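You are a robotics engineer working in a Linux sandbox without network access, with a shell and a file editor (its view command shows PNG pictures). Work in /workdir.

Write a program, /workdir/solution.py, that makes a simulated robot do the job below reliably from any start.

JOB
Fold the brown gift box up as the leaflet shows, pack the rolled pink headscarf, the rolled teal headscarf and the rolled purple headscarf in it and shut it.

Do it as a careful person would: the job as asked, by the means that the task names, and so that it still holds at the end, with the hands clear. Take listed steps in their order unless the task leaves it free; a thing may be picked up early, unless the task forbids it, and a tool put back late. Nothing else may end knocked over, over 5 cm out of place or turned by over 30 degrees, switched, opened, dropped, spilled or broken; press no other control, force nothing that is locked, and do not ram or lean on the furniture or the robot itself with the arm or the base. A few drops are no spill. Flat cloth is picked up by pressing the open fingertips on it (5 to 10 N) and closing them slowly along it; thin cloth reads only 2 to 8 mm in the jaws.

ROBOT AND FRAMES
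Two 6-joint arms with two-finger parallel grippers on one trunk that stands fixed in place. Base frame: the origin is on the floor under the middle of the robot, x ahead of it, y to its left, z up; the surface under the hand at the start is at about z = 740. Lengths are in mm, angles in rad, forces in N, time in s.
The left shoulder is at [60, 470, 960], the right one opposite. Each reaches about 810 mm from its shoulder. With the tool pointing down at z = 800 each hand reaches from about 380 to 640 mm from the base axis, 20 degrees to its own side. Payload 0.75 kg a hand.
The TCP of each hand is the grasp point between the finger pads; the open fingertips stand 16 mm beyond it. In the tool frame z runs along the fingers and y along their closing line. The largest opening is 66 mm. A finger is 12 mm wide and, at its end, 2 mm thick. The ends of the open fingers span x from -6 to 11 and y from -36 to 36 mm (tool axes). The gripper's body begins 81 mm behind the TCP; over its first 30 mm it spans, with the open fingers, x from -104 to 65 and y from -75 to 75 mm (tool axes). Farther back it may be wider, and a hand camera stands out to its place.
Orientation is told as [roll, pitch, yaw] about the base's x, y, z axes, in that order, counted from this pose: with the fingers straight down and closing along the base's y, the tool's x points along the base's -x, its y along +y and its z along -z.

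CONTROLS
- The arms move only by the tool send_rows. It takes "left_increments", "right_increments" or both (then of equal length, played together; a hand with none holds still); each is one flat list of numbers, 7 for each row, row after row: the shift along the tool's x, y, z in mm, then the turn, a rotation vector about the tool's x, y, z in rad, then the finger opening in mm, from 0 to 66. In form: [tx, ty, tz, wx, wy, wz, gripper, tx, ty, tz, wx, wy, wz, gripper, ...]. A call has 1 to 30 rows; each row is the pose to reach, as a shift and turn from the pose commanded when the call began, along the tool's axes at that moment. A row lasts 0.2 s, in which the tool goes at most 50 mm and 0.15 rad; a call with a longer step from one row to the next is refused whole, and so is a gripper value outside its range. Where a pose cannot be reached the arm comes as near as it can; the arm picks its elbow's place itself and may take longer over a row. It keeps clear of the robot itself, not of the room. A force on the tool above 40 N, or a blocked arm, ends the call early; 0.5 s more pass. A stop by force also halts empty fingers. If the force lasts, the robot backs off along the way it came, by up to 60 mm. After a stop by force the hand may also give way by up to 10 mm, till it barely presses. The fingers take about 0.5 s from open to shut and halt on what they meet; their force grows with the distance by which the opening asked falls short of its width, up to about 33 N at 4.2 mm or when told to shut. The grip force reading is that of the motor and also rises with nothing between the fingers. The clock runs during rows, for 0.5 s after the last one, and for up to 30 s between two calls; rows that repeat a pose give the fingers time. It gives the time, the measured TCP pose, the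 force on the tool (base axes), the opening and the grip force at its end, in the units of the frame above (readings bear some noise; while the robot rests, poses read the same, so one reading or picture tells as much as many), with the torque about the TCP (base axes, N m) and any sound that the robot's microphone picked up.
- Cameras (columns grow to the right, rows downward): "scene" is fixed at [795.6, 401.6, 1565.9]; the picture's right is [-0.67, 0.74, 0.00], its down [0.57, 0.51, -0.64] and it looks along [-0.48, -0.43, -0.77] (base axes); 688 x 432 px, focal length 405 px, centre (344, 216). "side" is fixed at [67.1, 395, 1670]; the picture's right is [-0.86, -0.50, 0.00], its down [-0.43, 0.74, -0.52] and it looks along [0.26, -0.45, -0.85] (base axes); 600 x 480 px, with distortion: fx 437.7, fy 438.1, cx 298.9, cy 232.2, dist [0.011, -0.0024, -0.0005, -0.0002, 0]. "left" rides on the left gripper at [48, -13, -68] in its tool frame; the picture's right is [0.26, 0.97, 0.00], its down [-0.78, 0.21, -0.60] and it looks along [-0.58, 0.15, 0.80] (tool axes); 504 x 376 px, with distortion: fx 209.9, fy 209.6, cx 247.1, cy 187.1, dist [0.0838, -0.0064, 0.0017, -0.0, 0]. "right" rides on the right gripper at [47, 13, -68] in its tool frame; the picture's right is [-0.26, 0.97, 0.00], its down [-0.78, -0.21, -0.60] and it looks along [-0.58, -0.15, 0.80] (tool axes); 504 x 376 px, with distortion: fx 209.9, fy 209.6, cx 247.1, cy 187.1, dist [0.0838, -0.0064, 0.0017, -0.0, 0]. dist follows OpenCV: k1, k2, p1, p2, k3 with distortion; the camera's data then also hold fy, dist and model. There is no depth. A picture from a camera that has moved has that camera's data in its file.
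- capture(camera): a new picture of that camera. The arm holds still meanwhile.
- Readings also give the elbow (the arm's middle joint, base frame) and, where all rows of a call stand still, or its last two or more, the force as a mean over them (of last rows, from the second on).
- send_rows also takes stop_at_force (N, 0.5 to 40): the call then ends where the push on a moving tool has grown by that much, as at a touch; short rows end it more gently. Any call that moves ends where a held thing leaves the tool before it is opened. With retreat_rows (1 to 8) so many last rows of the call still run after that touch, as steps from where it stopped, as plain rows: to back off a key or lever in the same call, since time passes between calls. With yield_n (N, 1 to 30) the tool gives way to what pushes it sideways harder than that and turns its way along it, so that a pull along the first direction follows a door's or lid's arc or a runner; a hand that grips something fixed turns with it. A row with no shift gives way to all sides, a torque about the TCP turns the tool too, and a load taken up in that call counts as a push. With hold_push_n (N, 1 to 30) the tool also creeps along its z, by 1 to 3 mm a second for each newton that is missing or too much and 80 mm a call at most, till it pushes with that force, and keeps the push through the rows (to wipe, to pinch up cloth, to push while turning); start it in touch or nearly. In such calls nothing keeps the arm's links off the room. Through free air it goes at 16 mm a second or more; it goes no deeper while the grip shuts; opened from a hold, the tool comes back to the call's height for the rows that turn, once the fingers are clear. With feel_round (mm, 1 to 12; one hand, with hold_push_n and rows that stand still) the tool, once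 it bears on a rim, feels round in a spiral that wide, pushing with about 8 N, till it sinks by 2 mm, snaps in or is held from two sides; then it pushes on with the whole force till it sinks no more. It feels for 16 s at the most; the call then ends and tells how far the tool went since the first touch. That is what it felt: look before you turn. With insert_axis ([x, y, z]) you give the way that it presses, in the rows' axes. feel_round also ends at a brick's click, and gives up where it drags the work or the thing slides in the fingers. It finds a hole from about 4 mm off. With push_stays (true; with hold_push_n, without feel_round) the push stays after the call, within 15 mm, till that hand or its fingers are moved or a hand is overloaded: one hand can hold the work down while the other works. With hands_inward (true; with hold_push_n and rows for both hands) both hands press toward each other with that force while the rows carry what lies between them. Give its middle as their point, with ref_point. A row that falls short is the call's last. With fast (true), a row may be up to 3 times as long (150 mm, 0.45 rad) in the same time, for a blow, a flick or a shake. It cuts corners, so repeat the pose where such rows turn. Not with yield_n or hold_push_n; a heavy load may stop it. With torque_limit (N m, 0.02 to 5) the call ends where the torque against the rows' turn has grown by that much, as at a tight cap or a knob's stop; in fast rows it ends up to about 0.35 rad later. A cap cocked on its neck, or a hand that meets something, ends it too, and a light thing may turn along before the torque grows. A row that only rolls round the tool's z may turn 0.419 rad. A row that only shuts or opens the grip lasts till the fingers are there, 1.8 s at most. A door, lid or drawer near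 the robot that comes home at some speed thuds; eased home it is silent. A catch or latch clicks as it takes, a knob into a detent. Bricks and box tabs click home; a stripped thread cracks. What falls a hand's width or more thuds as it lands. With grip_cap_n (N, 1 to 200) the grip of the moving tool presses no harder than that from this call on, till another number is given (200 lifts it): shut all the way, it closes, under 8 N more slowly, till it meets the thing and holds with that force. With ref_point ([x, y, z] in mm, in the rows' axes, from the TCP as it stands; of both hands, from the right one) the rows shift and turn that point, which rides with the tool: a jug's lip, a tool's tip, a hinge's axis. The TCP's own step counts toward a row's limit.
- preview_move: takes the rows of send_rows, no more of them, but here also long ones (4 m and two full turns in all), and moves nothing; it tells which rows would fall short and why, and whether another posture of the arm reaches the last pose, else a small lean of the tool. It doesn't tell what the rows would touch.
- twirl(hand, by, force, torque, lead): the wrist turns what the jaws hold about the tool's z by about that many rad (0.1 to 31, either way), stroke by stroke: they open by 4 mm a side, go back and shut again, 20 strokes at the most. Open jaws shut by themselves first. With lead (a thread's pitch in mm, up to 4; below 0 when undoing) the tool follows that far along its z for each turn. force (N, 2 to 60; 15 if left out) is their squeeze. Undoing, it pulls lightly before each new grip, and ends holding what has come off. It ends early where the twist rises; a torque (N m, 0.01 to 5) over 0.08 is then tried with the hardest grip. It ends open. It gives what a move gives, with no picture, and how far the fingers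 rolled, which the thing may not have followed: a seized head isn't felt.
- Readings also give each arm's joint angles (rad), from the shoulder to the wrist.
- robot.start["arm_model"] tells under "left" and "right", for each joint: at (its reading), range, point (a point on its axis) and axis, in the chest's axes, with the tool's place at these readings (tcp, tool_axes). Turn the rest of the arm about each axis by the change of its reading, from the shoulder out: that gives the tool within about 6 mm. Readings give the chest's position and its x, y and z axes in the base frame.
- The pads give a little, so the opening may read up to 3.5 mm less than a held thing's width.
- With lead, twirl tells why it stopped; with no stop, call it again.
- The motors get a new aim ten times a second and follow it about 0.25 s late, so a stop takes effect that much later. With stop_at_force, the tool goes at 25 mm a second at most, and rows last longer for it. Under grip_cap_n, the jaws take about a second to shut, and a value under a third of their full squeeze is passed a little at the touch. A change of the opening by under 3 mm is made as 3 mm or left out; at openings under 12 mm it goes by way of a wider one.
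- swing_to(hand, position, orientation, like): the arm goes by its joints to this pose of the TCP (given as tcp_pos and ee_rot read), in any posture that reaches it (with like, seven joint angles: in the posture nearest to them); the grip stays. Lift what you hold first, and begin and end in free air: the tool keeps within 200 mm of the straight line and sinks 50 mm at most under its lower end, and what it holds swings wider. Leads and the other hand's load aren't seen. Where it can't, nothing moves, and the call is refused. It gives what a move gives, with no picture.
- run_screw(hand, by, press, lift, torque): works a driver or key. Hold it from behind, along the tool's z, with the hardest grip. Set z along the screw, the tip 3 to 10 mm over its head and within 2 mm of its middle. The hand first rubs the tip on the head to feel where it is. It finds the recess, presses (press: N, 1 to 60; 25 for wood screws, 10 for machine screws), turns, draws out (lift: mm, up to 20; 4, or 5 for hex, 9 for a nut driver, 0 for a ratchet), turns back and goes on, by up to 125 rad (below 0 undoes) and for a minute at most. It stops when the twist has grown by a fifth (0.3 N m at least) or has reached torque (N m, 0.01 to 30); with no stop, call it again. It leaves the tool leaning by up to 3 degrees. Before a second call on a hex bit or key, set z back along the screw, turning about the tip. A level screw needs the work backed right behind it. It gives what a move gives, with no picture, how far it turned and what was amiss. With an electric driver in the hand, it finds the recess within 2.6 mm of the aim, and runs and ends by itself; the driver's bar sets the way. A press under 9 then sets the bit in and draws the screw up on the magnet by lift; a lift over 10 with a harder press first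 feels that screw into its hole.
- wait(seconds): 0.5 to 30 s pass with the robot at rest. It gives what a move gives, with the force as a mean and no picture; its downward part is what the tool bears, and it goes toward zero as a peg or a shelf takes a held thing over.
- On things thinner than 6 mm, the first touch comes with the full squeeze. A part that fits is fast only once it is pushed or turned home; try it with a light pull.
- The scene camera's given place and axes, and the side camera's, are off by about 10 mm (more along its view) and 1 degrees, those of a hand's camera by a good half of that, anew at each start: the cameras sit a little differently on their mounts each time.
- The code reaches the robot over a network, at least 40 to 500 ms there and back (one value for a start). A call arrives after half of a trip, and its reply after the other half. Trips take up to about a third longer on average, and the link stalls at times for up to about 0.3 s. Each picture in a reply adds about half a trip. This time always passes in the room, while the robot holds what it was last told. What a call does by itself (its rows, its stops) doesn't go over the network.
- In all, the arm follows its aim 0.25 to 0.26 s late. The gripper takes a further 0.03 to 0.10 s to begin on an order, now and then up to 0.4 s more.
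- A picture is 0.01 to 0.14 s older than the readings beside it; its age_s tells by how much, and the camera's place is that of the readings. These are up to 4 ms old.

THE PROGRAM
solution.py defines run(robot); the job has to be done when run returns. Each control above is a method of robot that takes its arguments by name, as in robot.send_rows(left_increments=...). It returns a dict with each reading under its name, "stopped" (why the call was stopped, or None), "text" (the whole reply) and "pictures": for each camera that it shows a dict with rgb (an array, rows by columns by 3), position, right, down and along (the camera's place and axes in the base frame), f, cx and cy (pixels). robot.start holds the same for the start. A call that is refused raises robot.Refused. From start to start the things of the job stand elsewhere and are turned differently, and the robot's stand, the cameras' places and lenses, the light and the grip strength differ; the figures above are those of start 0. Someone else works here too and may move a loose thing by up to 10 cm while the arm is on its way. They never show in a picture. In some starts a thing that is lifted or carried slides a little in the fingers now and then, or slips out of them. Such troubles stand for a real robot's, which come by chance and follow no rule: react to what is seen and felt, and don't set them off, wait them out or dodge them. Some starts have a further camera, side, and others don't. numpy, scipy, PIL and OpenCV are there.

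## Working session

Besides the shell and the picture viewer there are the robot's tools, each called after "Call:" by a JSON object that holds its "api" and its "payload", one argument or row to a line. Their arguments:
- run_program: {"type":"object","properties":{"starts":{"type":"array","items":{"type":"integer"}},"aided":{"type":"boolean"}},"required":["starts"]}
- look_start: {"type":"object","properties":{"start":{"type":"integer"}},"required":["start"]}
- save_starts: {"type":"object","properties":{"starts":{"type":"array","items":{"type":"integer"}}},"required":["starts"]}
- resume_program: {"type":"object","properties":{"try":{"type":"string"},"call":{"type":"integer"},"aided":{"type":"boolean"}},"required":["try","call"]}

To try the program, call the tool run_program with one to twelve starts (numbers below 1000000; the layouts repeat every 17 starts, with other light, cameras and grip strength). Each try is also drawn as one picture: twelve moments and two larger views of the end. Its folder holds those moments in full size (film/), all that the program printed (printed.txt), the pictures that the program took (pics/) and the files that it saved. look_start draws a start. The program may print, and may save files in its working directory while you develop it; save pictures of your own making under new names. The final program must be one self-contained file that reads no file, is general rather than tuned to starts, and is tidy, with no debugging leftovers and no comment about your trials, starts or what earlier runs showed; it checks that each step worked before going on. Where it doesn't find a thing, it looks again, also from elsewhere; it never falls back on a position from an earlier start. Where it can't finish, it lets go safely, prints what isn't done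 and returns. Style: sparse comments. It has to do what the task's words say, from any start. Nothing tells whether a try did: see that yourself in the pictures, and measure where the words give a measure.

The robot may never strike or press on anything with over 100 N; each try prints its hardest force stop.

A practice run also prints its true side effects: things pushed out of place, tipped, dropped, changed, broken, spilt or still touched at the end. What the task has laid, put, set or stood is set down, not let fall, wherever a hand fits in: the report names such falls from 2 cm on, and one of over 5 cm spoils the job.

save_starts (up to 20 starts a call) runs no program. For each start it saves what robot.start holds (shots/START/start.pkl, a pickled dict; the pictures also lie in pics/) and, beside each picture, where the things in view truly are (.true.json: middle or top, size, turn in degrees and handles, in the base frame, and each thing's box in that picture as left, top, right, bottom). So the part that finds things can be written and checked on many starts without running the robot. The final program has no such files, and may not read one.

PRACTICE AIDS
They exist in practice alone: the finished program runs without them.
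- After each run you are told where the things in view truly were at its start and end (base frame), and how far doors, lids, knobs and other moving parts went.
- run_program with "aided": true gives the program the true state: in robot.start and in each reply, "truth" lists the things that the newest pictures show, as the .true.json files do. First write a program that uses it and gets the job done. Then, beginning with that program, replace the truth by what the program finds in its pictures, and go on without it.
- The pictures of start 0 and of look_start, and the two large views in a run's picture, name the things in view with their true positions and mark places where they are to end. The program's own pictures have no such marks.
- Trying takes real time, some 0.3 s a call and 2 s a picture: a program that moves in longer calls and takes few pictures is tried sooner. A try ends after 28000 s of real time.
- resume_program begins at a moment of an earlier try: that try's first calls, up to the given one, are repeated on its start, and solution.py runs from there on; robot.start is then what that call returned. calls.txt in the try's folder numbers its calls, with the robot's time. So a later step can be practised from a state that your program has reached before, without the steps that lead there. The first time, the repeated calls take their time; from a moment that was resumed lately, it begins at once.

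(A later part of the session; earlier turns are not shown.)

```bash
cd /workdir; cat src/10_kin.py src/20_rig.py
```

```text
"""Folds a mailer box from its flat blank, packs three rolled scarves in it and shuts it."""
import re
from dataclasses import dataclass
from itertools import product
from typing import Callable

import cv2
import numpy as np
from scipy.ndimage import binary_closing, map_coordinates
from scipy.optimize import least_squares
from scipy.spatial import cKDTree
from scipy.spatial.transform import Rotation

TABLE = 740.0
UP = np.array([0.0, 0.0, 1.0])
rad = np.radians


class Failed(Exception):
    pass


# ---------------------------------------------------------------- geometry

def vec(*v):
    return np.array(v, float)


def unit(v):
    return v / (np.sqrt((v * v).sum(-1, keepdims=True)) + 1e-12)


def cross(a, b):
    return vec(a[1] * b[2] - a[2] * b[1], a[2] * b[0] - a[0] * b[2], a[0] * b[1] - a[1] * b[0])


def turn(v):
    return cv2.Rodrigues(np.asarray(v, float))[0]


def turn_of(R):
    return Rotation.from_matrix(R).as_rotvec()


def rot_y(a):
    c, s = np.cos(a), np.sin(a)
    return np.array([[c, 0, s], [0, 1, 0], [-s, 0, c]])


def rot_z(a):
    c, s = np.cos(a), np.sin(a)
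    return np.array([[c, -s, 0], [s, c, 0], [0, 0, 1]])


def aim(z, x):
    """Tool axes with the fingers along z and the camera side towards x."""
    z = unit(vec(*z))
    x = unit(vec(*x) - z * np.dot(x, z))
    return np.array([x, cross(z, x), z]).T


def wrap(a, period=2 * np.pi):
    return (a + period / 2) % period - period / 2


# ---------------------------------------------------------------- arms

UPPER, FORE, REACH, TOOL, CRANK = 305.94, 300.0, 604.3, 199.7, 0.1974
Q_LOW = vec(-2.9, -1.7, 0.33, -2.9, 0.25, -2.95)
Q_HIGH = vec(2.9, 1.17, 3.0, 2.9, 2.12, 2.95)
STIFF = vec(70, 190, 190, 60, 110, 20)
BAND = vec(7, 12, 7, 4, 4, 7) / 1000
SAG = vec(0, 10, 3, 0, 4, 0) / 1000
MOST_GIVE = 64.0
TIP_X, TIP_Z = 2.6, 16.0


class Hand:
    """One arm. Its joints read off by `offset`, and trail their aim by `sag` and friction."""

    def __init__(self, name, reading):
        self.name = name
        self.side = 1 if name == "left" else -1
        self.shoulder = vec(60, 470 * self.side, 960)
        self.offset, self.shift, self.lean = np.zeros(6), np.zeros(3), np.eye(3)
        self.eye = vec(47.65, -12.75 * self.side, -68.4)
        self.eye_axes = np.array([[0.2558 * self.side, 0.9667, 0], [-0.7757, 0.2053 * self.side, -0.5967],
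                                  [-0.5769, 0.1526 * self.side, 0.8024]]).T
        self.mount = None
        self.sag, self.way, self.load = SAG.copy(), np.zeros(6), np.zeros(6)
        self.read(reading)
        self.aimed = self.q.copy()
        self.goal = self.q.copy()
        self.grip, self.holding, self.laden = float(np.clip(self.width, 0, 66)), None, False

    def read(self, r):
        mirror = vec(-1, 1, 1, -1, 1, -1) if self.side > 0 else 1
        self.q = np.array(r[self.name + "_joint angles"])[[0, 1, 3, 4, 5, 6]] * mirror
        self.width = r[self.name + "_width"]
        self.squeeze = r[self.name + "_grip_force"]
        self.force = np.array(r[self.name + "_force"], float)

    def chain(self, q):
        base = rot_z(q[0])
        fore = base @ rot_y(q[1] + q[2])
        R = fore @ rot_z(q[3]) @ rot_y(q[4]) @ rot_z(q[5])
        elbow = UPPER * (base @ rot_y(q[1] + CRANK))[:, 2]
        return elbow, elbow + FORE * fore[:, 2], R

    def nominal(self, q):
        _, wrist, R = self.chain(q)
        return self.shoulder + wrist + TOOL * R[:, 2], R

    def pose(self, q=None):
        _, wrist, R = self.chain((self.q if q is None else q) + self.offset)
        return self.shoulder + self.shift + self.lean @ (wrist + TOOL * R[:, 2]), self.lean @ R

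    def solve(self, p, R, slack=0.0):
        """The joint readings for a true pose, or None if it is out of reach by more than slack."""
        w = self.lean.T @ (p - TOOL * R[:, 2] - self.shoulder - self.shift)
        if not 100 < np.linalg.norm(w) < REACH + slack:
            return None
        d = min(np.linalg.norm(w), REACH)
        swing, dip = np.arctan2(w[1], w[0]), np.arctan2(np.hypot(w[0], w[1]), w[2])
        upper = dip - np.arccos((UPPER ** 2 + d * d - FORE ** 2) / (2 * UPPER * d))
        fore = dip + np.arccos((FORE ** 2 + d * d - UPPER ** 2) / (2 * FORE * d))
        M = (self.lean @ rot_z(swing) @ rot_y(fore)).T @ R
        q = vec(swing, upper - CRANK, fore - upper + CRANK, np.arctan2(M[1, 2], M[0, 2]),
                np.arccos(np.clip(M[2, 2], -1, 1)), np.arctan2(M[2, 1], -M[2, 0])) - self.offset
        legal = np.clip(q, Q_LOW, Q_HIGH)
        return legal if np.abs(legal - q).max() <= slack / 250 else None

    def jacobian(self, q, point=(TIP_X, 0, TIP_Z)):
        at = lambda p, R: p + R @ point
        here = at(*self.nominal(q))
        return np.stack([(at(*self.nominal(q + e)) - here) * 1e4 for e in np.eye(6) * 1e-4], 1)

    def give(self, q, force):
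        """How far beyond a posture the joints have to be aimed for the tips to push with a force."""
        J = self.jacobian(q)
        give = J.T @ force / 1000 / STIFF
        return give * MOST_GIVE / max(np.linalg.norm(J @ give), MOST_GIVE)

    def stride(self, path, length):
        """The longest step on a joint path, as a share of what a row may go."""
        poses = [self.nominal(q) for q in path]
        return max(max(np.linalg.norm(b - a) / length, np.linalg.norm(turn_of(A.T @ B)) / 0.135)
                   for (a, A), (b, B) in zip(poses, poses[1:]))

    def learn(self, change):
        self.sag = np.clip(self.sag + change, SAG - 0.02, SAG + 0.02)

    def tip(self):
        p, R = self.pose()
        return p + R @ (TIP_X, 0, TIP_Z)

    def drift(self):
        """How far the box has dragged a hand that holds it down."""
        return np.zeros(3) if self.holding is None else (self.tip() - self.anchor) * (1, 1, 0)

    def eye_pose(self, q=None):
        p, R = self.pose(q)
        return p + R @ self.eye, R @ self.eye_axes


class Rig:
    """Plays joint paths on the robot, leading each joint by its friction."""

    def __init__(self, robot):
        self.robot = robot
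        self.left, self.right = self.hands = [Hand(n, robot.start) for n in ("left", "right")]
        self.clicks = 0

    def other(self, hand):
        return self.right if hand is self.left else self.left

    def note(self, reply):
        for hand in self.hands:
            hand.read(reply)
        self.clicks += sum(line.count("click") for line in reply["text"].split("\n") if line.startswith("heard"))
        return reply

    @staticmethod
    def lead(hand, path, push):
        aims, here, way = [], hand.q, hand.way
        forces = np.broadcast_to(0 if push is None else push, (len(path), 3))
        for i, (q, _) in enumerate(path):
            step = q - here
            moving = (np.abs(step) > 0.0015) & (hand.holding is None)
            way = np.where(moving, np.sign(step), way if i or hand.holding is not None else 0)
            here = np.where(moving, q, here)
            a = q - hand.sag + BAND * way + hand.load
            if push is not None:
                a = a + hand.give(q, forces[i])
            aims.append(a)
        hand.way = way
        return aims

    def play(self, paths, push=None, **options):
        """paths: {hand: [(joints, opening), ...]}; push: {hand: force that its tips put on the world}."""
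        push = push or {}
        count = max(map(len, paths.values()))
        paths = {h: list(p) + [p[-1]] * (count - len(p)) for h, p in paths.items()}
        before = {h: h.q.copy() for h in paths}
        aims = {h: self.lead(h, p, push.get(h)) for h, p in paths.items()}
        self.stream({h: list(zip(aims[h], [grip for _, grip in paths[h]])) for h in paths}, options)
        for h, path in paths.items():
            h.goal = path[-1][0]
            if h not in push and not h.load.any():
                moved = (np.abs(h.q - before[h]) > 0.004) & (h.way != 0)
                h.learn(np.where(moved, 0.4, 0) * np.clip(h.q - h.goal, -0.015, 0.015))
            if h.holding is not None:
                h.holding = h.holding + 0.5 * max(np.linalg.norm(h.force) - 27, 0) * UP

    def stream(self, aims, options, first=44):
        """Sends aims as rows of legal length, and goes on where a call ended because a grip lost touch."""
        rows = {h: [(h.aimed, h.grip)] for h in aims}
        for i, targets in enumerate(zip(*aims.values())):
            parts = 0
            while not parts or max(h.stride(line, 44 if i else first) for h, line in lines.items()) > 1:
                parts += 1
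                lines = {h: np.linspace(rows[h][-1][0], q, parts + 1) for h, (q, _) in zip(aims, targets)}
            for h, (_, grip) in zip(aims, targets):
                rows[h] += [(q, grip) for q in lines[h][1:]]
        for i in range(1, len(rows[h]), 30):
            args = {}
            for h in rows:
                p0, R0 = h.nominal(h.aimed)
                flat = []
                for a, grip in rows[h][i:i + 30]:
                    p, R = h.nominal(a)
                    flat += [*(R0.T @ (p - p0)), *turn_of(R0.T @ R), np.clip(grip, 0, 66)]
                args[h.name + "_increments"] = [float(x) for x in flat]
                h.aimed, h.grip = a, grip
            reply = self.note(self.robot.send_rows(**args, **options))
            if not reply["stopped"] and "out of reach" not in reply["text"]:
                continue
            self.trouble(reply)
            if lost := re.search(r"stopped in row (\d+).*left the tool", reply["text"]):
                rest = {h: path[i + int(lost[1]) - 1:] for h, path in rows.items()}
                count = len(rest[h])
                for h in self.hands:
                    rest.setdefault(h, [(h.aimed, h.grip)] * count)
                    h.aimed = h.q.copy()
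                return self.stream(rest, options, first=9)
            self.realign()
            raise Failed(reply["stopped"] or "a pose was out of reach")

    def realign(self):
        """After a call that was cut short, tells each arm to stay where it is."""
        for hand in self.hands:
            hand.aimed, hand.goal, hand.load = hand.q.copy(), hand.q.copy(), np.zeros(6)
            p, R = hand.nominal(hand.q)
            angles = Rotation.from_matrix(R * (-1, 1, -1)).as_euler("xyz")
            try:
                self.note(self.robot.swing_to(hand=hand.name, position=p.tolist(), orientation=angles.tolist()))
            except self.robot.Refused:
                pass

    def trouble(self, reply):
        pass

    def settle(self, *hands, within=1.2, tries=4):
        for _ in range(tries):
            off = [h for h in hands if self.miss(h) > within]
            if not off:
                return
            for h in off:
                stuck = np.abs(h.q - h.goal) > 0.002
                h.learn(np.where(stuck, 0.5, 0) * np.clip(h.q - h.goal, -0.01, 0.01))
            self.play({h: [(h.goal, h.grip)] for h in off})

    @staticmethod
    def miss(hand):
        (p, R), (g, G) = hand.pose(), hand.pose(hand.goal)
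        return max(np.linalg.norm(p + R @ (0, y, TIP_Z) - g - G @ (0, y, TIP_Z)) for y in (-30, 30))
```

```bash
cd /workdir; cat src/30_view.py src/40_box.py src/45_room.py
```

```text
# ---------------------------------------------------------------- pictures

CELL = 4.0
PLAN = np.stack(np.meshgrid(np.arange(120, 800, CELL), np.arange(-640, 640, CELL), [TABLE], indexing="ij"), -1)[:, :, 0]
CARD_TINT = 0.45 + 0.06j


def sample(image, uv, order=1):
    return map_coordinates(image, [uv[..., 1], uv[..., 0]], order=order, mode="nearest")


def peak(score, steps):
    """Place and height of the best score along each row, to a fraction of a step."""
    k = score.argmax(1).clip(1, len(steps) - 2)
    a, b, c = (score[np.arange(len(k)), k + d] for d in (-1, 0, 1))
    return steps[k] + (steps[1] - steps[0]) * np.clip(0.5 * (a - c) / np.minimum(a - 2 * b + c, -1e-6), -1, 1), b


class View:
    """A picture, with its colours told as the way they differ from the table's grey."""

    def __init__(self, data, hand=None, grey=None):
        self.rgb = np.asarray(data["rgb"])
        self.focal = vec(data["f"], data.get("fy", data["f"]))
        self.centre = vec(data["cx"], data["cy"])
        self.dist = np.array(data.get("dist", np.zeros(5)), float)
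        self.hand = hand
        if hand:
            self.q, self.width = hand.q.copy(), hand.width
            self.p, self.R = hand.eye_pose()
        else:
            self.p = np.array(data["position"], float)
            self.R = np.stack([data[k] for k in ("right", "down", "along")], 1).astype(float)
        f = cv2.GaussianBlur(self.rgb.astype(np.float32), (0, 0), 0.8)
        self.warm, self.light = f[..., 0] - f[..., 2], f.mean(2)
        self.red, g, b = np.log(f + 4).transpose(2, 0, 1)
        self.tint = self.red - b + 1j * (g - (self.red + b) / 2)
        dark = (f.max(2) < 0.42 * np.percentile(f.max(2), 75)) & (np.abs(self.tint) < 0.45)
        dark = cv2.morphologyEx(dark.astype(np.uint8), cv2.MORPH_OPEN, np.ones((7, 7), np.uint8))
        for sign in (-1, 1) if hand else ():
            outline = self.project(finger_corners(self.width, sign, 72), hand.eye, hand.eye_axes)
            cv2.fillConvexPoly(dark, cv2.convexHull(outline.astype(np.int32)), 1)
        self.hidden = cv2.dilate(dark, np.ones((9, 9), np.uint8))
        self.grey = self.table_tint() if grey is None else grey
        self.tint -= self.grey

    def table_tint(self):
        uv = self.project(PLAN[40:90, 25:-25].reshape(-1, 3))
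        u, v = uv[self.clear(uv)].astype(int).T
        tints = np.r_[self.tint[v, u], 0]
        tints = tints[np.abs(tints.imag) < 0.08]
        tints = tints[np.abs(tints.real - np.percentile(tints.real, 20, method="nearest")) < 0.08]
        return np.median(tints.real) + 1j * np.median(tints.imag)

    def card(self):
        return np.clip(self.tint.real / CARD_TINT.real, 0, 1) * (np.abs(self.tint.imag - 0.13 * self.tint.real) < 0.1)

    def colour(self, hue):
        return np.clip(np.abs(self.tint) / 0.2 - 0.5, 0, 1) * (np.abs(wrap(np.angle(self.tint) - hue)) < rad(24))

    def seen(self, image, points):
        """An image's values at points in the room; 0 where these are out of sight."""
        uv = self.project(points)
        return sample(image, uv) * self.clear(uv)

    def project(self, points, p=None, R=None):
        c = (points - (self.p if p is None else p)) @ (self.R if R is None else R)
        xy = c[..., :2] / np.maximum(c[..., 2:], 1e-3)
        x, y = xy[..., 0], xy[..., 1]
        k1, k2, p1, p2, k3 = self.dist
        r = np.minimum(x * x + y * y, 4)
        s = 1 + r * (k1 + r * (k2 + r * k3))
        bent = np.stack([x * s + 2 * p1 * x * y + p2 * (r + 2 * x * x), y * s + p1 * (r + 2 * y * y) + 2 * p2 * x * y], -1)
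        return self.centre + self.focal * bent

    def inside(self, uv, margin=4):
        h, w = self.light.shape
        return (uv[..., 0] > margin) & (uv[..., 0] < w - 1 - margin) & (uv[..., 1] > margin) & (uv[..., 1] < h - 1 - margin)

    def clear(self, uv):
        return self.inside(uv) & (sample(self.hidden, uv, 0) == 0)


def finger_corners(width, sign, length=32):
    return np.array([(x, sign * (width / 2 + 0.22 + 0.082 * d + t), TIP_Z - d) for d in (0, length)
                     for x in (-2.3 - 0.32 * d, 7.6 + 0.237 * d) for t in (0, 2.1 + 0.266 * d)])


def finger_edges(view, eye, axes, reach):
    """Points on the fingers' outline (tool frame), where each is seen, and the edge's normal there."""
    points, ahead, middles = [], [], []
    for sign in (-1, 1):
        corners = finger_corners(view.width, sign)
        uv = view.project(corners, eye, axes)
        hull = cv2.convexHull(uv.astype(np.float32), returnPoints=False).ravel()
        for a, b in zip(hull, np.roll(hull, -1)):
            length = np.linalg.norm(uv[a] - uv[b])
            if min(a, b) < 4 and length > 8:
                for t in np.arange(3, length - 2.9, 2 if length < 30 else 4) / length:
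                    points.append(corners[a] + (corners[b] - corners[a]) * t)
                    ahead.append(points[-1] + (corners[b] - corners[a]) * 0.01)
                    middles.append(uv.mean(0))
    points = np.array(points)
    uv = view.project(points, eye, axes)
    n = unit(view.project(np.array(ahead), eye, axes) - uv)[:, ::-1] * (1, -1)
    n *= np.sign(((uv - middles) * n).sum(1))[:, None]
    steps = np.arange(-reach, reach + 0.1, 0.5)
    line = uv[:, None] + steps[:, None] * n[:, None]
    level = np.log(view.light + 15)
    off, rise = peak(sample(level, line + n[:, None]) - sample(level, line - n[:, None]), steps)
    ok = rise > 0.15
    return points[ok], (uv + off[:, None] * n)[ok], n[ok]


def fit_eye(hand, views):
    """Finds the hand camera's true place on the gripper from the fingers' outline."""
    x = np.zeros(6)
    place = lambda x: (hand.eye + x[:3], turn(x[3:]) @ hand.eye_axes)
    for reach in (26, 16, 8, 4, 3):
        seen = [finger_edges(v, *place(x), reach) for v in views]
        error = lambda x: np.concatenate([((v.project(P, *place(x)) - uv) * n).sum(1) / np.sqrt(len(views))
                                          for v, (P, uv, n) in zip(views, seen)] + [x[:3] / 6, x[3:] / 0.012])
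        x = least_squares(error, x, loss="cauchy", f_scale=max(reach / 8, 0.5), x_scale="jac").x
    hand.eye, hand.eye_axes = hand.mount = place(x)
    for view in views:
        view.p, view.R = hand.eye_pose(view.q)


# ---------------------------------------------------------------- the box

CARD = 3.0


def mirrored(half):
    return half + [(-x, y) for x, y in half[::-1]]


def box_panels():
    """name: (parent, a point on its crease, its way out from the crease, outline), all in the flat blank."""
    panels = {
        "base": (None, (0, 0), (0, 0), mirrored([(96.5, -71.5), (96.5, 71.5)])),
        "front": ("base", (0, -71.5), (0, -1), mirrored([(98, -119.5), (98, -71.5)])),
        "top": ("front", (0, -119.5), (0, -1), mirrored([(93.7, -126.3), (94, -119.5)])),
        "inner": ("top", (0, -126.3), (0, -1), mirrored([(91, -172), (93.7, -126.3)])),
        "back": ("base", (0, 71.5), (0, 1), mirrored([(96.7, 71.5), (96.7, 119.5)])),
        "lid": ("back", (0, 119.5), (0, 1), mirrored([(93, 119.5), (93, 252.7)])),
        "flap": ("lid", (0, 252.7), (0, 1), mirrored([(87, 252.7), (76, 292.5)])),
    }
    for s, tag in ((1, "+"), (-1, "-")):
        shape = lambda *corners: [(s * x, y) for x, y in corners][::s]
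        panels["side" + tag] = ("base", (s * 96.5, 0), (s, 0), shape((96.5, -68), (144.5, -68), (144.5, 68), (96.5, 68)))
        panels["front ear" + tag] = ("side" + tag, (0, -68), (0, -1),
                                     shape((100, -68), (100, -127.2), (133.3, -127.2), (142.8, -108), (142.8, -68)))
        panels["back ear" + tag] = ("side" + tag, (0, 68), (0, 1),
                                    shape((100, 68), (142.8, 68), (142.8, 104.5), (133, 124), (100, 124)))
        panels["wing" + tag] = ("lid", (s * 92, 0), (s, 0), shape((93, 126.3), (101, 128), (110, 134.3), (120, 147),
                                                                  (132, 169.5), (132, 231), (93, 245.8)))
    return panels


PANELS = box_panels()
RIM = [(0, -172), (35, -172), (37, -175), (69, -175), (71, -172), (91, -172), (94, -119.5), (98, -119.5), None,
       (100, -127.2), (133.3, -127.2), (142.8, -108), (142.8, -68), (144.5, -68), (144.5, 68), (142.8, 68),
       (142.8, 104.5), (133, 124), (100, 124), None, (93, 126.3), (101, 128), (110, 134.3), (120, 147), (132, 169.5),
       (132, 231), (93, 245.8), (93, 252.7), (87, 252.7), (76, 292.5), (0, 292.5), None,
       (35, -67), (35, -62.3), (71, -62.3), (71, -67), (35, -67)]


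def rim_points(step=4):
    """Points on the flat blank's upper rim and the way out of the card at each."""
    points, outs = [], []
    for a, b in zip(RIM, RIM[1:]):
        if a and b and (length := np.hypot(b[0] - a[0], b[1] - a[1])) > 12:
            t = (vec(*b) - a) / length
            for s in np.arange(3, length - 2.9, step):
                for side in (1, -1):
                    points.append((*((a + t * s) * (side, 1)), CARD))
                    outs.append((side * t[1], -t[0], 0))
    return np.array(points), np.array(outs)


RIM_POINTS, RIM_OUTS = rim_points()


def family(name):
    return [name] + [n for child, panel in PANELS.items() if panel[0] == name for n in family(child)]


class Box:
    def __init__(self, x, y, yaw, angles=None):
        self.x, self.y, self.yaw = x, y, yaw
        self.angles = dict.fromkeys(PANELS, 0.0) | (angles or {})

    def copy(self, **angles):
        return Box(self.x, self.y, self.yaw, self.angles | angles)

    @property
    def R(self):
        return rot_z(self.yaw)

    def at(self, *p):
        return vec(self.x, self.y, TABLE) + np.asarray(p[0] if len(p) == 1 else p, float) @ self.R.T

    def way(self, *d):
        return self.R @ vec(*d)

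    def frames(self):
        """For each panel the turn and shift that take it from the flat blank into the room."""
        frames = {"base": (self.R, self.at(0, 0, 0))}
        for name, (parent, crease, out, _) in PANELS.items():
            if parent:
                R, t = frames[parent]
                fold = turn(vec(out[1], -out[0], 0) * rad(self.angles[name]))
                pivot = vec(*crease, CARD / 2)
                frames[name] = R @ fold, t + R @ (pivot - fold @ pivot)
        return frames

    def points(self, names=PANELS):
        frames = self.frames()
        return np.vstack([PANEL_POINTS[n] @ frames[n][0].T + frames[n][1] for n in names])


def panel_points(outline, step=10):
    corners = np.array(outline, np.float32)
    axes = [np.linspace(a, b, int((b - a) / step) + 2) for a, b in zip(corners.min(0), corners.max(0))]
    grid = [(x, y) for x in axes[0] for y in axes[1] if cv2.pointPolygonTest(corners, (x, y), True) > -0.1]
    return np.array([(x, y, CARD / 2) for x, y in grid + outline])


PANEL_POINTS = {name: panel_points(panel[3]) for name, panel in PANELS.items()}


def fit_flat(view, box, reaches=(24, 16, 10, 6, 4, 3, 3)):
    """The camera's true pose, fitted to the flat blank's rim: place, axes, information and points used."""
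    P, out = box.at(RIM_POINTS), RIM_OUTS @ box.R.T
    along = np.cross(out, UP)
    p, R = view.p, view.R
    for reach in reaches:
        uv = view.project(P, p, R)
        n = unit(view.project(P + along / 2, p, R) - uv)[:, ::-1] * (1, -1)
        n *= np.sign(((view.project(P + out / 2, p, R) - uv) * n).sum(1))[:, None]
        steps = np.arange(-reach, reach + 0.1, 0.5)
        line = uv[:, None] + steps[:, None] * n[:, None]
        drop = sample(view.warm, line - 1.5 * n[:, None]) - sample(view.warm, line + 1.5 * n[:, None])
        off, height = peak(drop * view.clear(line), steps)
        ok = (height > 12) & view.clear(uv) & ((P - p) @ R[:, 2] > 20)
        J = np.stack([((view.project(P, p + e[:3], turn(e[3:]) @ R) - uv) * n).sum(1) / e.sum()
                      for e in np.diag([0.1] * 3 + [1e-4] * 3)], 1)
        weight = ok * 1.0
        for _ in range(8):
            info = (J.T * weight) @ J
            x = np.linalg.solve(info + np.diag([1e-3] * 3 + [100] * 3) * reach, (J.T * weight) @ off)
            weight = ok / (1 + ((off - J @ x) / max(reach / 8, 0.5)) ** 2)
        p, R = p + x[:3], turn(x[3:]) @ R
    return p, R, info, int((weight > 0.5).sum())


def calibrate(hands, views, box):
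    """Finds both arms' reading errors and the blank's place from hand pictures of the flat blank."""
    fits = []
    for view in views:
        p, R, info, count = fit_flat(view, box)
        if count > 50:
            spread = np.linalg.inv(info + np.diag([1e-4] * 3 + [1] * 3)) * 0.3 + np.diag([0.6 ** 2] * 3 + [0.0015 ** 2] * 3)
            fits.append((view, p, R, np.linalg.cholesky(np.linalg.inv(spread)).T))
    prior = vec(*[.012, .008, .008, .05, .035, .03, 9, 9, 1.5, .003, .003, .008, .008, .008] * 2, 50, 50, .3)
    tip, middle = vec(TIP_X, 0, TIP_Z), box.at(0, 0, 0)

    def errors(x):
        for h, v in zip(hands, (x[:14], x[14:28])):
            h.offset, h.shift, h.lean = v[:6].copy(), v[6:9].copy(), turn([v[9], v[10], 0])
            h.eye, h.eye_axes = tip + turn(v[11:]) @ (h.mount[0] - tip), turn(v[11:]) @ h.mount[1]
        B = rot_z(x[30])
        out = []
        for view, p, R, weight in fits:
            q, Q = view.hand.eye_pose(view.q)
            out.append(weight @ np.r_[B.T @ (q - middle - (x[28], x[29], 0)) + middle - p, turn_of(B.T @ Q @ R.T)])
        return np.concatenate(out + [x / prior])

    x = least_squares(errors, np.zeros(31), loss="soft_l1", f_scale=1.5, x_scale=prior).x
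    misfit = np.sqrt((errors(x)[:-31].reshape(-1, 6) ** 2).mean(1))
    for view in views:
        view.p, view.R = view.hand.eye_pose(view.q)
    return Box(box.x + x[28], box.y + x[29], box.yaw + x[30]), [f[0] for f, m in zip(fits, misfit) if m < 2.5], misfit


# ---------------------------------------------------------------- clearance

def outside(d):
    """Signed distance from a block, given how far a point is beyond its three pairs of faces."""
    return np.sqrt((np.maximum(d, 0) ** 2).sum(0)) + np.minimum(d.max(0), 0)


def solid_gap(points, low, high):
    """Signed distance from each point to the nearest of some upright blocks."""
    points = points.T[:, None]
    return outside(np.maximum(low.T[..., None] - points, points - high.T[..., None])).min(0)


def skin(low, high, step=22):
    """Points on a block's edges."""
    axes = [np.linspace(a, b, int((b - a) / step) + 2) for a, b in zip(low, high)]
    grid = np.stack(np.meshgrid(*axes), -1).reshape(-1, 3)
    return grid[((grid == low) | (grid == high)).sum(1) >= 2]


BODY = np.array([[(-26, -77, -104), (26, 77, -79)], [(-106, -33, -137), (30, 33, -81)],
                 [(25, -28, -100), (66, 28, -58)], [(-42, -42, -240), (42, 42, -135)]], float)
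CARGO = np.array([[(-52, -22, -20), (57, 22, 22)]], float)
BODY_SKIN = np.vstack([skin(*block) for block in BODY])
PLATE = np.array([[(-300, -600, 780), (170, 600, 840)], [(-20, 390, 840), (140, 550, 1000)],
                  [(-20, -550, 840), (140, -390, 1000)]], float)


FINGER_EDGES = np.vstack([finger_corners(0, s, d)[4:] for s in (-1, 1) for d in range(0, 70, 2)])
FINGER_SKIN = np.vstack([finger_corners(0, s, d)[4:] for s in (-1, 1) for d in (0, 15, 30, 48, 65)])


def opened(points, width):
    return points + np.sign(points) * (0, width / 2, 0)


def finger_gap(points, width):
    """Signed distance from points in the tool frame to the tapering fingers."""
    x, y, d = points[:, 0], np.abs(points[:, 1]) - width / 2, TIP_Z - points[:, 2]
    along = np.clip(d, 0, 97)
    wide = np.minimum(along, 70)
    return outside(np.array([0.95 * np.maximum(-2.3 - 0.32 * wide - x, x - 7.6 - 0.237 * wide), np.maximum(-d, d - 97),
                             np.maximum(0.22 + 0.082 * along - y, 0.95 * (y - np.minimum(2.3 + 0.348 * along, 75 - width / 2)))]))


class Shape:
    """One arm in one posture."""

    def __init__(self, hand, q, width):
        self.p, self.R = hand.pose(q)
        self.width, self.blocks = width, np.vstack([BODY, CARGO]) if hand.laden else BODY
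        elbow, wrist, _ = hand.chain(q)
        self.forearm = hand.shoulder + wrist + np.arange(7)[:, None] / 6 * (elbow - wrist)
        self.body = self.p + BODY_SKIN @ self.R.T
        self.fingers = self.p + opened(FINGER_SKIN, width) @ self.R.T

    def gap(self, points):
        points = (points - self.p) @ self.R
        points = points[(np.abs(points - (-20, 0, -110)) < (135, 125, 175)).all(1)]
        if not len(points):
            return 48.0
        return min(solid_gap(points, self.blocks[:, 0], self.blocks[:, 1]).min(), finger_gap(points, self.width).min())

    def gap_to_arm(self, other):
        between = np.linalg.norm(self.forearm[:, None] - other.forearm, axis=2).min() - 90
        for a, b in ((self, other), (other, self)):
            arm = solid_gap((b.forearm - a.p) @ a.R, BODY[:, 0], BODY[:, 1]).min() - 45
            between = min(between, arm, a.gap(np.vstack([b.body, b.fingers])))
        return between


class Leaflet:
    """The leaning card on its stand: the middle of its foot, and the way it leans back."""
    WIDTH, DEPTH, HEIGHT, LEAN = 420.0, 193.0, 265.0, rad(35)

    def __init__(self, x, y, yaw):
        self.foot, self.R = vec(x, y, TABLE), rot_z(yaw)

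    def gap(self, points):
        x, y, z = ((points - self.foot) @ self.R).T
        return outside(np.array([np.maximum(z * np.sin(self.LEAN) - x * np.cos(self.LEAN), x - self.DEPTH - 20),
                                 np.abs(y) - self.WIDTH / 2, z - self.HEIGHT]))


def room_gap(shape, leaflet):
    """How far an arm is from the table, the robot's own stand and the leaflet."""
    points = np.vstack([shape.body, shape.fingers])
    gaps = [shape.body[:, 2].min() - TABLE - 10, solid_gap(shape.forearm[:4], PLATE[:, 0], PLATE[:, 1]).min() - 40]
    if points[:, 0].min() < 230:
        gaps.append(solid_gap(points, PLATE[:, 0], PLATE[:, 1]).min())
    if leaflet:
        gaps += [leaflet.gap(points).min(), leaflet.gap(shape.forearm).min() - 45]
    return min(gaps)


def ease(q):
    """How far a posture is from the ends of the arm's range, about in millimetres."""
    return min(100 * (q - Q_LOW).min(), 100 * (Q_HIGH - q).min())


def touch_pose(point, R, finger=0, width=0.0):
    """The tool pose that puts a fingertip's lowest corner (finger 0: the point between both) on a point."""
    x = TIP_X - 4.95 * np.clip(R[2, 0] * 10, -1, 1)
    return point - R @ vec(x, finger * (width / 2 + 0.22), TIP_Z), R


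def between(a, b, step):
    """Poses from a to b on the straight line, without a."""
    (p0, R0), (p1, R1) = a, b
    r = turn_of(R0.T @ R1)
    n = int(np.ceil(max(np.linalg.norm(p1 - p0) / step, np.linalg.norm(r) * 300 / step, 1)))
    return [(p0 + (p1 - p0) * t, R0 @ turn(r * t)) for t in np.arange(1, n + 1) / n]


def joint_line(a, b, step=0.09):
    n = int(np.ceil(max(np.abs((b - a) * (1.3, 1.3, 1.3, 0.8, 0.8, 0.7)).max() / step, 1)))
    return [a + (b - a) * t for t in np.arange(1, n + 1) / n]


def raised(pose, by):
    return pose[0] + by * UP, pose[1]


def backed(pose, box, name, width=0.0):
    """Backs the fingers off a panel's outer face until they just touch it; also tells how far."""
    (p, R), (F, t) = pose, box.frames()[name]
    points = (p + opened(FINGER_EDGES, width) @ R.T - t) @ F
    corners = np.array(PANELS[name][3])
    over = np.all((points[:, :2] > corners.min(0)) & (points[:, :2] < corners.max(0)), axis=1)
    depth = points[over, 2].max(initial=0)
    return (p - depth * F[:, 2], R), depth
```

```bash
cd /workdir; cat src/50_moves.py src/55_look.py
```

```text
# ---------------------------------------------------------------- moving about

BRACE = vec(0.55, 0.55, 0)


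def worth(room):
    return min(room, 9 + 0.25 * room)


def card_room(gap):
    return min(12 + gap, 3 + 2 * gap)


class Move:
    def __init__(self, hand, poses, width, cost, how=None):
        self.hand, self.poses, self.width, self.cost, self.how = hand, poses, width, cost, how
        self.path, self.shapes, self.room, self.aim = [], [], 0.0, None

    def lean_on(self, force, index):
        """The posture that the arm is told while it pushes; the robot keeps that clear of the other arm's, too."""
        q = self.path[index]
        self.aim = Shape(self.hand, q + self.hand.give(q, force), self.shapes[index].width)
        return self


class Mover(Rig):
    """Moves the hands round what is on the table."""

    def __init__(self, robot):
        super().__init__(robot)
        self.box, self.leaflet, self.scarves, self.setbacks = None, None, {}, 0

    def things(self):
        clouds = [s.points() for s in self.scarves.values() if s] + ([self.box.points()] if self.box else [])
        return np.vstack(clouds + [np.zeros((1, 3))])

    def shape(self, hand):
        return Shape(hand, hand.goal, hand.grip)

    def joints(self, hand, poses, slack=10):
        path = []
        for pose in poses:
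            q = hand.solve(*pose, slack)
            if q is None or path and np.abs(q - path[-1]).max() > 1.2:
                return None
            path.append(q)
        return path

    def follow(self, hand, poses, grip=None, push=None, slack=10, **options):
        """While this hand pushes, a hand that holds the box down leans the other way."""
        path, other = self.joints(hand, poses, slack), self.other(hand)
        if path is None:
            raise Failed(f"the {hand.name} hand can't reach")
        paths = {hand: list(zip(path, np.broadcast_to(hand.grip if grip is None else grip, len(path))))}
        pushes = {} if push is None else {hand: np.array(push)}
        if pushes and other.holding is not None:
            paths[other], pushes[other] = [(other.goal, other.grip)], other.holding - pushes[hand] * BRACE
        self.play(paths, pushes, **options)

    def slide(self, hand, pose, grip=None, step=25, **options):
        self.follow(hand, between(hand.pose(hand.goal), pose, step), grip, **options)

    def route(self, hand, q, width):
        """The clearest of some ways to a posture: straight there, or up, across and down."""
        things, other = self.things(), self.shape(self.other(hand))
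        ends = hand.pose(hand.goal), hand.pose(q)

        def gap(q):
            s = Shape(hand, q, width)
            return min(room_gap(s, self.leaflet), s.gap(things), s.gap_to_arm(other), s.fingers[:, 2].min() - TABLE)

        def way_up(pose, q, height, back):
            top = pose[0] - back * pose[1][:, 2] * (1, 1, 0) + UP * max(height - pose[0][2], 0), pose[1]
            path = [q]
            for step in between(pose, top, 25):
                if (nxt := hand.solve(*step)) is None or np.abs(nxt - path[-1]).max() > 0.5:
                    break
                path.append(nxt)
            return path

        best = None
        first, last = gap(hand.goal), gap(q)
        for height, back, home in [(0, 0, False)] + [(TABLE + h, b, home) for home in (False, True)
                                                     for h in (70, 120, 190, 270) for b in (0, h)]:
            up, down = way_up(ends[0], hand.goal, height, back), way_up(ends[1], q, height, back)
            stops = [up[-1]] + [self.home(hand)] * home + [down[-1]]
            path = up[1:] + [x for a, b in zip(stops, stops[1:]) for x in joint_line(a, b)] + down[-2::-1]
            places = np.array([hand.pose(x)[0] for x in path])
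            need = np.minimum(20, np.minimum(first + 0.1 * np.linalg.norm(places - ends[0][0], axis=1),
                                             last + 0.1 * np.linalg.norm(places - ends[1][0], axis=1)) - 2)
            gaps = np.array([gap(x) for x in path])
            if best is None or (gaps - need).min() > best[0]:
                best = (gaps - need).min(), path, places, gaps
            if best[0] >= 0:
                break
        # The arm cuts corners by about half a step, so steps are short where room is scarce.
        spare, path, places, gaps = best
        steps = np.linalg.norm(np.diff(np.vstack([ends[0][0], places]), axis=0), axis=1)
        parts = np.ceil(steps / np.maximum(10, 1.2 * np.minimum(gaps, np.r_[first, gaps[:-1]])) + 1e-6).astype(int)
        return spare, [x for a, b, n in zip([hand.goal] + path, path, parts) for x in np.linspace(a, b, n + 1)[1:]]

    def go(self, hand, pose, grip=None):
        q, grip = hand.solve(*pose, 10), hand.grip if grip is None else grip
        if q is None:
            raise Failed(f"the {hand.name} hand can't reach")
        spare, path = self.route(hand, q, max(grip, hand.grip))
        other = self.other(hand)
        if spare < 0 and other.holding is None and np.abs(other.goal - self.home(other)).max() > 0.1:
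            self.play({other: [(x, other.grip) for x in self.route(other, self.home(other), other.grip)[1]]})
            spare, path = self.route(hand, q, max(grip, hand.grip))
        if spare < -15:
            raise Failed(f"no free way for the {hand.name} hand")
        start = hand.pose(hand.goal)[0]
        early = [np.linalg.norm(hand.pose(x)[0] - start) < 50 and i < len(path) - 4 for i, x in enumerate(path)]
        self.play({hand: [(x, min(grip, hand.grip) if near else grip) for x, near in zip(path, early)]})

    @staticmethod
    def home_pose(hand):
        return vec(290, 370 * hand.side, 990), aim(-UP, (-1, 0, 0))

    def home(self, hand):
        return hand.solve(*self.home_pose(hand))

    def park(self, *hands):
        for hand in hands:
            self.go(hand, self.home_pose(hand))

    def rate(self, options, avoid, card=card_room, until=99):
        """The moves that the arms can make, best first, and somewhat shuffled after setbacks.

        The points to avoid count for the first `until` poses of each.
        """
        rated, chance = [], np.random.default_rng(self.setbacks)
        for move in options:
            move.cost += chance.uniform(-2, 3) * (self.setbacks > 1)
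            path = move.path = self.joints(move.hand, move.poses, 0)
            if path is None:
                continue
            move.room = min([ease(q) + 8 for q in path] + [22])
            for q, width in zip(path, np.broadcast_to(move.width, len(path))):
                move.shapes.append(shape := Shape(move.hand, q, width))
                move.room = min(move.room, room_gap(shape, self.leaflet), card(shape.gap(avoid) if len(move.shapes) <= until else 48))
                if move.room <= -3:
                    break
            else:
                rated.append(move)
        return sorted(rated, key=lambda m: m.cost - worth(m.room))

    @staticmethod
    def pair(works, holds):
        """The best move of one hand together with a hold by the other."""
        best = -99, None, None
        hope = lambda pair: worth(min(m.room for m in pair)) - sum(m.cost for m in pair)
        pairs = sorted((p for p in product(works, holds) if p[0].hand is not p[1].hand), key=hope, reverse=True)
        for work, hold in pairs[:6000]:
            room, cost = min(work.room, hold.room), work.cost + hold.cost
            if worth(room) - cost <= best[0]:
                break
            if work.aim and hold.aim:
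                room = min(room, work.aim.gap_to_arm(hold.aim))
            for shape in work.shapes[::-1]:
                if room > -3 and worth(room) - cost > best[0]:
                    room = min(room, shape.gap_to_arm(hold.shapes[-1]) - 3)
            if room > -3 and worth(room) - cost > best[0]:
                best = worth(room) - cost, work, hold
        if not best[1]:
            raise Failed("no room for both hands")
        return best

    def holds(self, spots, avoid, hands=None, later=(), width=36, height=CARD, leans=(20, 33, 43)):
        """Ways to press both tips on flat card, now and as the box lies later."""
        options, box = [], self.box
        for hand, (cost, spot), lean, way, flip in product(hands or self.hands, spots, leans, (-60, -30, 0, 30), (1, -1)):
            back = rot_z(hand.side * rad(90 - way))[:, 0]
            R = aim(-UP * np.cos(rad(lean)) - back * np.sin(rad(lean)), back * flip)
            poses = [touch_pose(b.at(*spot, height), rot_z(b.yaw - box.yaw) @ R) for b in (box, *later)]
            options.append(Move(hand, [raised(poses[0], 25)] + poses, width, cost + lean / 12 + abs(way) / 40, (spot, R)))
        return self.rate(options, avoid, until=2)

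    def make_room(self, move):
        other = self.other(move.hand)
        if other.holding is None and min(s.gap_to_arm(self.shape(other)) for s in move.shapes) < 30:
            self.park(other)

    def hold(self, move, force):
        hand = move.hand
        self.make_room(move)
        self.go(hand, move.poses[0], move.width)
        self.confirm(hand)
        self.slide(hand, raised(move.poses[1], 1), step=8)
        hand.holding = self.press(hand, -UP * force)
        hand.anchor = hand.tip()
        return hand.holding

    def leaflet_gap(self, points):
        return self.leaflet.gap(points).min() if self.leaflet else 99.0

    def track(self, target):
        """Places of the box on its way to a target, kept back from the leaflet."""
        start, end = (vec(b.x, b.y, b.yaw) for b in (self.box, target))
        count = int(np.abs((end - start) * (1, 1, 250)).max() / 6) + 3
        places = start + np.clip(np.arange(-15, count + 16) / count, 0, 1)[:, None] * (end - start)
        need = min(6, *(self.leaflet_gap(b.points()) for b in (self.box, target))) - 0.5
        for place in places:
            while self.leaflet_gap(Box(*place, target.angles).points()) < need:
                place[0] -= 3
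        order = np.arange(len(places))
        places[:, 0] = (places[:, 0] + 9 * np.abs(order - order[:, None])).min(1)
        keep = np.r_[True, np.abs(np.diff(places, axis=0)).max(1) > 1e-6]
        return [Box(*place, target.angles) for place in places[keep]]

    def drag(self, track, avoid):
        """Slides the box over the table under both hands."""
        box, later = self.box, track[len(track) // 3::len(track) // 3 + 1] + track[-1:]
        flat = lambda *names: all(abs(box.angles[n]) < 4 for n in names)
        fore = [25, -10, -40] + [-98] * flat("front") + [-150] * flat("front", "top")
        hind = [165, 200, 232] + [272] * flat("flap")
        right, left = (self.holds([(abs(x) / 20 + abs(y - ys[-1]) / 12, (x, y)) for x in (-35, 0, 35) for y in ys], avoid, [hand], later,
                                  leans=(8, 22, 38)) for hand, ys in ((self.right, fore), (self.left, hind)))
        _, *moves = self.pair(right, left)
        paths = {}
        for m in moves:
            spot, R = m.how
            path = self.joints(m.hand, [touch_pose(b.at(*spot, CARD), rot_z(b.yaw - box.yaw) @ R) for b in track])
            if path is None:
                raise Failed("the box can't be dragged there")
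            paths[m.hand] = [(q, m.width) for q in path]
        down = {m.hand: self.hold(m, 16) for m in moves}
        for hand in paths:
            hand.holding = None
        pull, done, count = dict.fromkeys(paths, 7.0), 0, 0
        while done < len(track) + 24:
            count = min(count + 1, 6)
            parts = {h: path[done:done + count] or path[-1:] for h, path in paths.items()}
            ahead = {h: (h.pose(part[-1][0])[0] - h.pose()[0]) * (1, 1, 0) for h, part in parts.items()}
            ways = {h: a / max(np.linalg.norm(a), 5) for h, a in ahead.items()}
            # A hand that slides away from its shoulder digs in.
            relief = {h: 6 * max(ways[h] @ unit((h.tip() - h.shoulder) * (1, 1, 0)), 0) for h in paths}
            self.play({h: part + part[-1:] * (len(part) < 3) for h, part in parts.items()},
                      {h: down[h] + relief[h] * UP + pull[h] * ways[h] for h in paths})
            lags = {h: h.pose(h.goal)[0] - h.pose()[0] for h in paths}
            for h, lag in lags.items():
                pull[h] += np.clip(0.2 * lag @ ways[h], -2, 2)
                down[h] = down[h] + 0.4 * (h.force[2] - 16) * UP
            done += count
            if done >= len(track) and max(np.linalg.norm(lag[:2]) for lag in lags.values()) < 4:
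                break
        self.debug(f"dragged to {vec(track[-1].x, track[-1].y, track[-1].yaw * 57.3)} lag {np.array(list(lags.values()))[:, :2].ravel()}")
        self.box = track[-1]
        for m in moves:
            self.unload(m.hand)
        for m in moves:
            self.lift(m.hand)

    def drive(self, hand, poses, grip=None, chunk=1, limit=30):
        """Follows poses on the box against a spring: what the arm trails by is added to its aim as it goes."""
        other, grips = self.other(hand), np.broadcast_to(hand.grip if grip is None else grip, len(poses))
        for end in [*range(chunk, len(poses), chunk), len(poses)]:
            part = slice((end - 1) // chunk * chunk, end)
            for _ in range(3 if chunk == 1 or end == len(poses) else 1):
                path = self.joints(hand, [(p + other.drift(), R) for p, R in poses[part]])
                if path is None:
                    return False
                paths, push = {hand: list(zip(path, grips[part]))}, {}
                if other.holding is not None:
                    paths[other], push[other] = [(other.goal, other.grip)], other.holding + hand.force * BRACE
                self.play(paths, push)
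                if np.linalg.norm(hand.force) > limit:
                    return False
                miss, part = self.miss(hand), slice(end - 1, end)
                hand.load = hand.load + 0.7 * (hand.goal - hand.q) * np.clip(miss - 1.5, 0, 12) / (miss + 1e-6)
                if miss < 4:
                    break
        return True

    def unload(self, hand):
        hand.goal, hand.load, hand.holding = hand.q.copy(), np.zeros(6), None

    def press(self, hand, force):
        """Leans the tips on what they touch; returns the push that the joints are told."""
        push = force * 0.8
        for _ in range(3):
            self.play({hand: [(hand.goal, hand.grip)] * 2}, {hand: push})
            lack = force + hand.force
            if np.linalg.norm(lack) < 0.2 * np.linalg.norm(force) + 1:
                break
            push = push + 0.7 * lack
        return push

    def lift(self, hand, by=25, grip=None):
        self.unload(hand)
        self.play({hand: [(hand.goal, hand.grip)]}, {hand: np.zeros(3)})
        p, R = hand.pose()
        self.follow(hand, between((p, R), (p + by * UP, R), 10), grip, slack=40)

    def withdraw(self):
        """Lets go of everything and takes both hands up, whatever they touch."""
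        self.realign()
        for hand in self.hands:
            hand.holding = None
        for hand in sorted(self.hands, key=lambda h: -h.pose()[0][2]):
            for way in (UP - hand.pose()[1][:, 2], UP, -hand.pose()[1][:, 2]):
                try:
                    if hand.pose()[0][2] < TABLE + 110:
                        grip = min(hand.width + 12 * (hand.squeeze > 4 and hand.width > 1.5), 66)
                        self.play({hand: [(hand.q, grip)] * 3}, {hand: np.zeros(3)}, grip_cap_n=200)
                        hand.laden = False
                        self.slide(hand, (hand.pose()[0] + 65 * unit(way), hand.pose()[1]), step=10, slack=25)
                    break
                except Failed:
                    continue


# ---------------------------------------------------------------- looking

def look_pose(hand, point, sight, side, distance, pitch=0.3):
    """The tool pose that shows a point just above the fingers, with the camera on the given side of them."""
    R = aim(sight, side) @ rot_y(pitch)
    return point - unit(sight) * distance - R @ hand.eye, R


def slanted(way, tilt):
    """Downward, but tilted towards a compass way."""
    return rot_z(way)[:, 0] * np.sin(tilt) - UP * np.cos(tilt)


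LOCKED = {"front": 89.5, "top": 81, "inner": 98, "side+": 89.3, "side-": 89.3, "front ear+": 89.6, "front ear-": 89.6}


class Looker(Mover):
    def __init__(self, robot):
        super().__init__(robot)
        self.fixed = [name for name in robot.start["pictures"] if name not in ("left", "right")]
        self.greys, self.stands, self.table, self.seen, self.locked = {}, {}, None, {}, False
        self.alarm = np.zeros(3), 0.0

    def on_table(self, points):
        return sample(self.table.astype(np.uint8), (points - PLAN[0, 0])[:, 1::-1] / CELL, 0).all()

    def picture(self, camera):
        hand = camera if isinstance(camera, Hand) else None
        name = hand.name if hand else camera
        view = View(self.robot.capture(camera=name)["pictures"][name], hand, self.greys.get(name))
        view.p, view.R = self.stands.get(name, (view.p, view.R))
        return view

    def look(self, hand, choices, clearance=20):
        """A picture from the first of some poses that is safe to reach, or None."""
        things, other = self.things(), self.other(hand)
        for pose in choices:
            q = hand.solve(*pose)
            if q is None or ease(q) < 3:
                continue
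            shape = Shape(hand, q, 66)
            if min(room_gap(shape, self.leaflet), shape.gap(things)) < clearance:
                continue
            if shape.gap_to_arm(self.shape(other)) < clearance + 15:
                if other.holding is not None:
                    continue
                self.park(other)
            self.go(hand, pose, 66)
            self.play({hand: [(q, 66)] * 2})
            return self.picture(hand)

    def fixed_views(self):
        return [self.picture(name) for name in self.fixed]

    def overview(self, hand):
        """Pictures of this hand's half of the table, from high up."""
        views = []
        for x, y, z, ahead, inward in ((300, 150, 1000, 0.15, 0.15), (330, 330, 1010, 0.5, 0.1), (330, 340, 1000, -0.25, 0)):
            R = aim((ahead, -inward * hand.side, -1), (-1, 0, 0))
            views.append(self.look(hand, [(vec(x, y * hand.side, z), R)]))
        return [v for v in views if v]

    def gauge_views(self, hand):
        """Pictures of the flat blank with the wrist in many postures."""
        views = []
        for y, yaw, tilt, height in ((60, -1.7, 0.1, 230), (0, -0.6, 0.3, 210), (40, 0.4, -0.1, 250), (-30, 1.4, 0.35, 200), (60, 2.2, 0.1, 230)):
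            side = rot_z(hand.side * (yaw - 1)) @ vec(-1, 0, 0)
            sight = unit(-UP + side * (tilt - 0.3) + vec(0, -0.25 * hand.side, 0))
            point = self.box.at(0, 50 + hand.side * y, 0)
            tries = sorted(product((0, 30, 60), (0, -30, 30, -60, 60), (0, 50, 100)), key=np.linalg.norm)
            views.append(self.look(hand, [look_pose(hand, point + (dx, dy * hand.side, 0), sight, side, (height + dz) / -sight[2])
                                          for dz, dx, dy in tries], 40))
        return [v for v in views if v]

    def survey(self):
        """Finds the things on the table, and how the arms' readings are off."""
        self.park(*sorted(self.hands, key=lambda h: -h.pose()[0][1] * h.side))
        fixed, views = self.fixed_views(), []
        for hand in self.hands:
            own = self.overview(hand)
            if not hand.mount:
                fit_eye(hand, own)
            self.greys[hand.name] = np.median([v.grey.real for v in own]) + 1j * np.median([v.grey.imag for v in own])
            views += own
        self.box, self.leaflet = find_blank(views + fixed), find_leaflet(views + fixed)
        if not self.box:
            raise Failed("the blank is not in sight")
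        for hand in self.hands:
            views += self.gauge_views(hand)
            self.park(hand)
        for view in views:
            line_up(view, self.box)
        for _ in range(2):
            self.box, good, misfit = calibrate(self.hands, views, self.box)
        self.debug(f"calib {misfit}")
        if min(sum(v.hand is h for v in good) for h in self.hands) < 5 or len(good) < 0.8 * len(misfit):
            raise Failed("the hand cameras don't agree on the blank")
        fixed = self.fixed_views()
        for name, view in zip(self.fixed, fixed):
            line_up(view, self.box)
            self.stands[name] = view.p, view.R
        self.leaflet = find_leaflet(views)
        self.scarves = {name: find_scarf(views + fixed, name) for name in HUES}
        self.table = find_table(views, self.things()[:-1])
        self.views = views + fixed

    def box_views(self, name):
        """Pictures of a panel from both ends of the box, by the hands that are free."""
        point, views = 0.75 * self.box.points([name]).mean(0) + 0.25 * self.box.at(0, 0, 0), []
        free = [h for h in self.hands if h.holding is None]
        for hand, turned in zip(free * 2, (0, 0 if len(free) > 1 else 1, 1)):
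            choices = []
            for tilt, distance, swing in sorted(product((35, 22, 48, 10), (270, 320, 230), (0, -25, 25)), key=lambda c: abs(c[0] - 35) + abs(c[1] - 270) / 4 + abs(c[2])):
                way = self.box.yaw + hand.side * rad((-20 if turned else -90) + swing)
                choices.append(look_pose(hand, point, slanted(way, rad(tilt)), -rot_z(way)[:, 0], distance, 0.36))
            views.append(self.look(hand, choices))
        return [v for v in views if v]

    def known(self):
        return LOCKED if self.locked else {}

    def locate(self, name):
        """Finds the box anew; where it isn't about as expected, both hands stand off and search for it."""
        names = [] if name == "base" else family("back" if name == "lid" else name)
        names += ["front ear+", "front ear-"] * (name in ("top", "front"))
        guesses = [self.box, self.box.copy(**self.seen)]
        for attempt in range(3):
            views, known = self.box_views(name), self.known()
            if name == "front" and self.clicks > 1:
                known = {n: a for n, a in LOCKED.items() if n != "front"}
            box, share = find_box(views, guesses, names, known)
            if share < 0.55:
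                box, share = find_box(views, [box], names, known)
            self.located(name, views, box, share)
            held = any(hand.holding is not None for hand in self.hands)
            if share > 0.5 - 0.05 * attempt - 0.08 * held:
                self.box, self.seen = box, box.angles
                self.locked = self.clicks > 1 and box.angles["front"] > 78
                return self.spot_scarves(views)
            if held:
                raise Failed("the box isn't as it should be")
            self.park(*self.hands)
            sights = [Sight(v) for v in self.fixed_views() + self.overview(self.left) + self.overview(self.right)]
            self.box = max((find_place(sights, guess, 64) for guess in guesses), key=lambda b: sum(s.score(b) for s in sights))
            guesses = [self.box, self.box.copy(**self.seen)]
            if attempt:
                names, self.clicks = list(PANELS)[1:], 2 * self.locked
        raise Failed("the box is not in sight")

    def located(self, name, views, box, share):
        pass

    def spot_scarves(self, views):
        for name, known in self.scarves.items():
            seen = find_scarf(views, name)
            if seen and (not known or np.linalg.norm(seen.middle - known.middle) > 20):
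                self.scarves[name] = seen

    def confirm(self, hand):
        """Makes sure, just before a hand touches the box, that it hasn't been moved."""
        if self.other(hand).holding is not None:
            return
        self.play({hand: [(hand.goal, hand.grip)]})
        sight = Sight(self.picture(hand))
        box = find_place([sight], self.box, 32)
        gain = (sight.score(box) - sight.score(self.box)) / np.abs(sight.votes).sum()
        self.confirmed(sight.view, box, gain)
        place, (last, doubt) = self.box.at(0, 0, 0), self.alarm
        # An alarm that the search did not bear out has to be outdone.
        if gain > 0.035 + doubt * (np.linalg.norm(place - last) < 10):
            self.alarm = place, gain
            raise Failed("the box has moved")

    def confirmed(self, view, box, gain):
        pass
```

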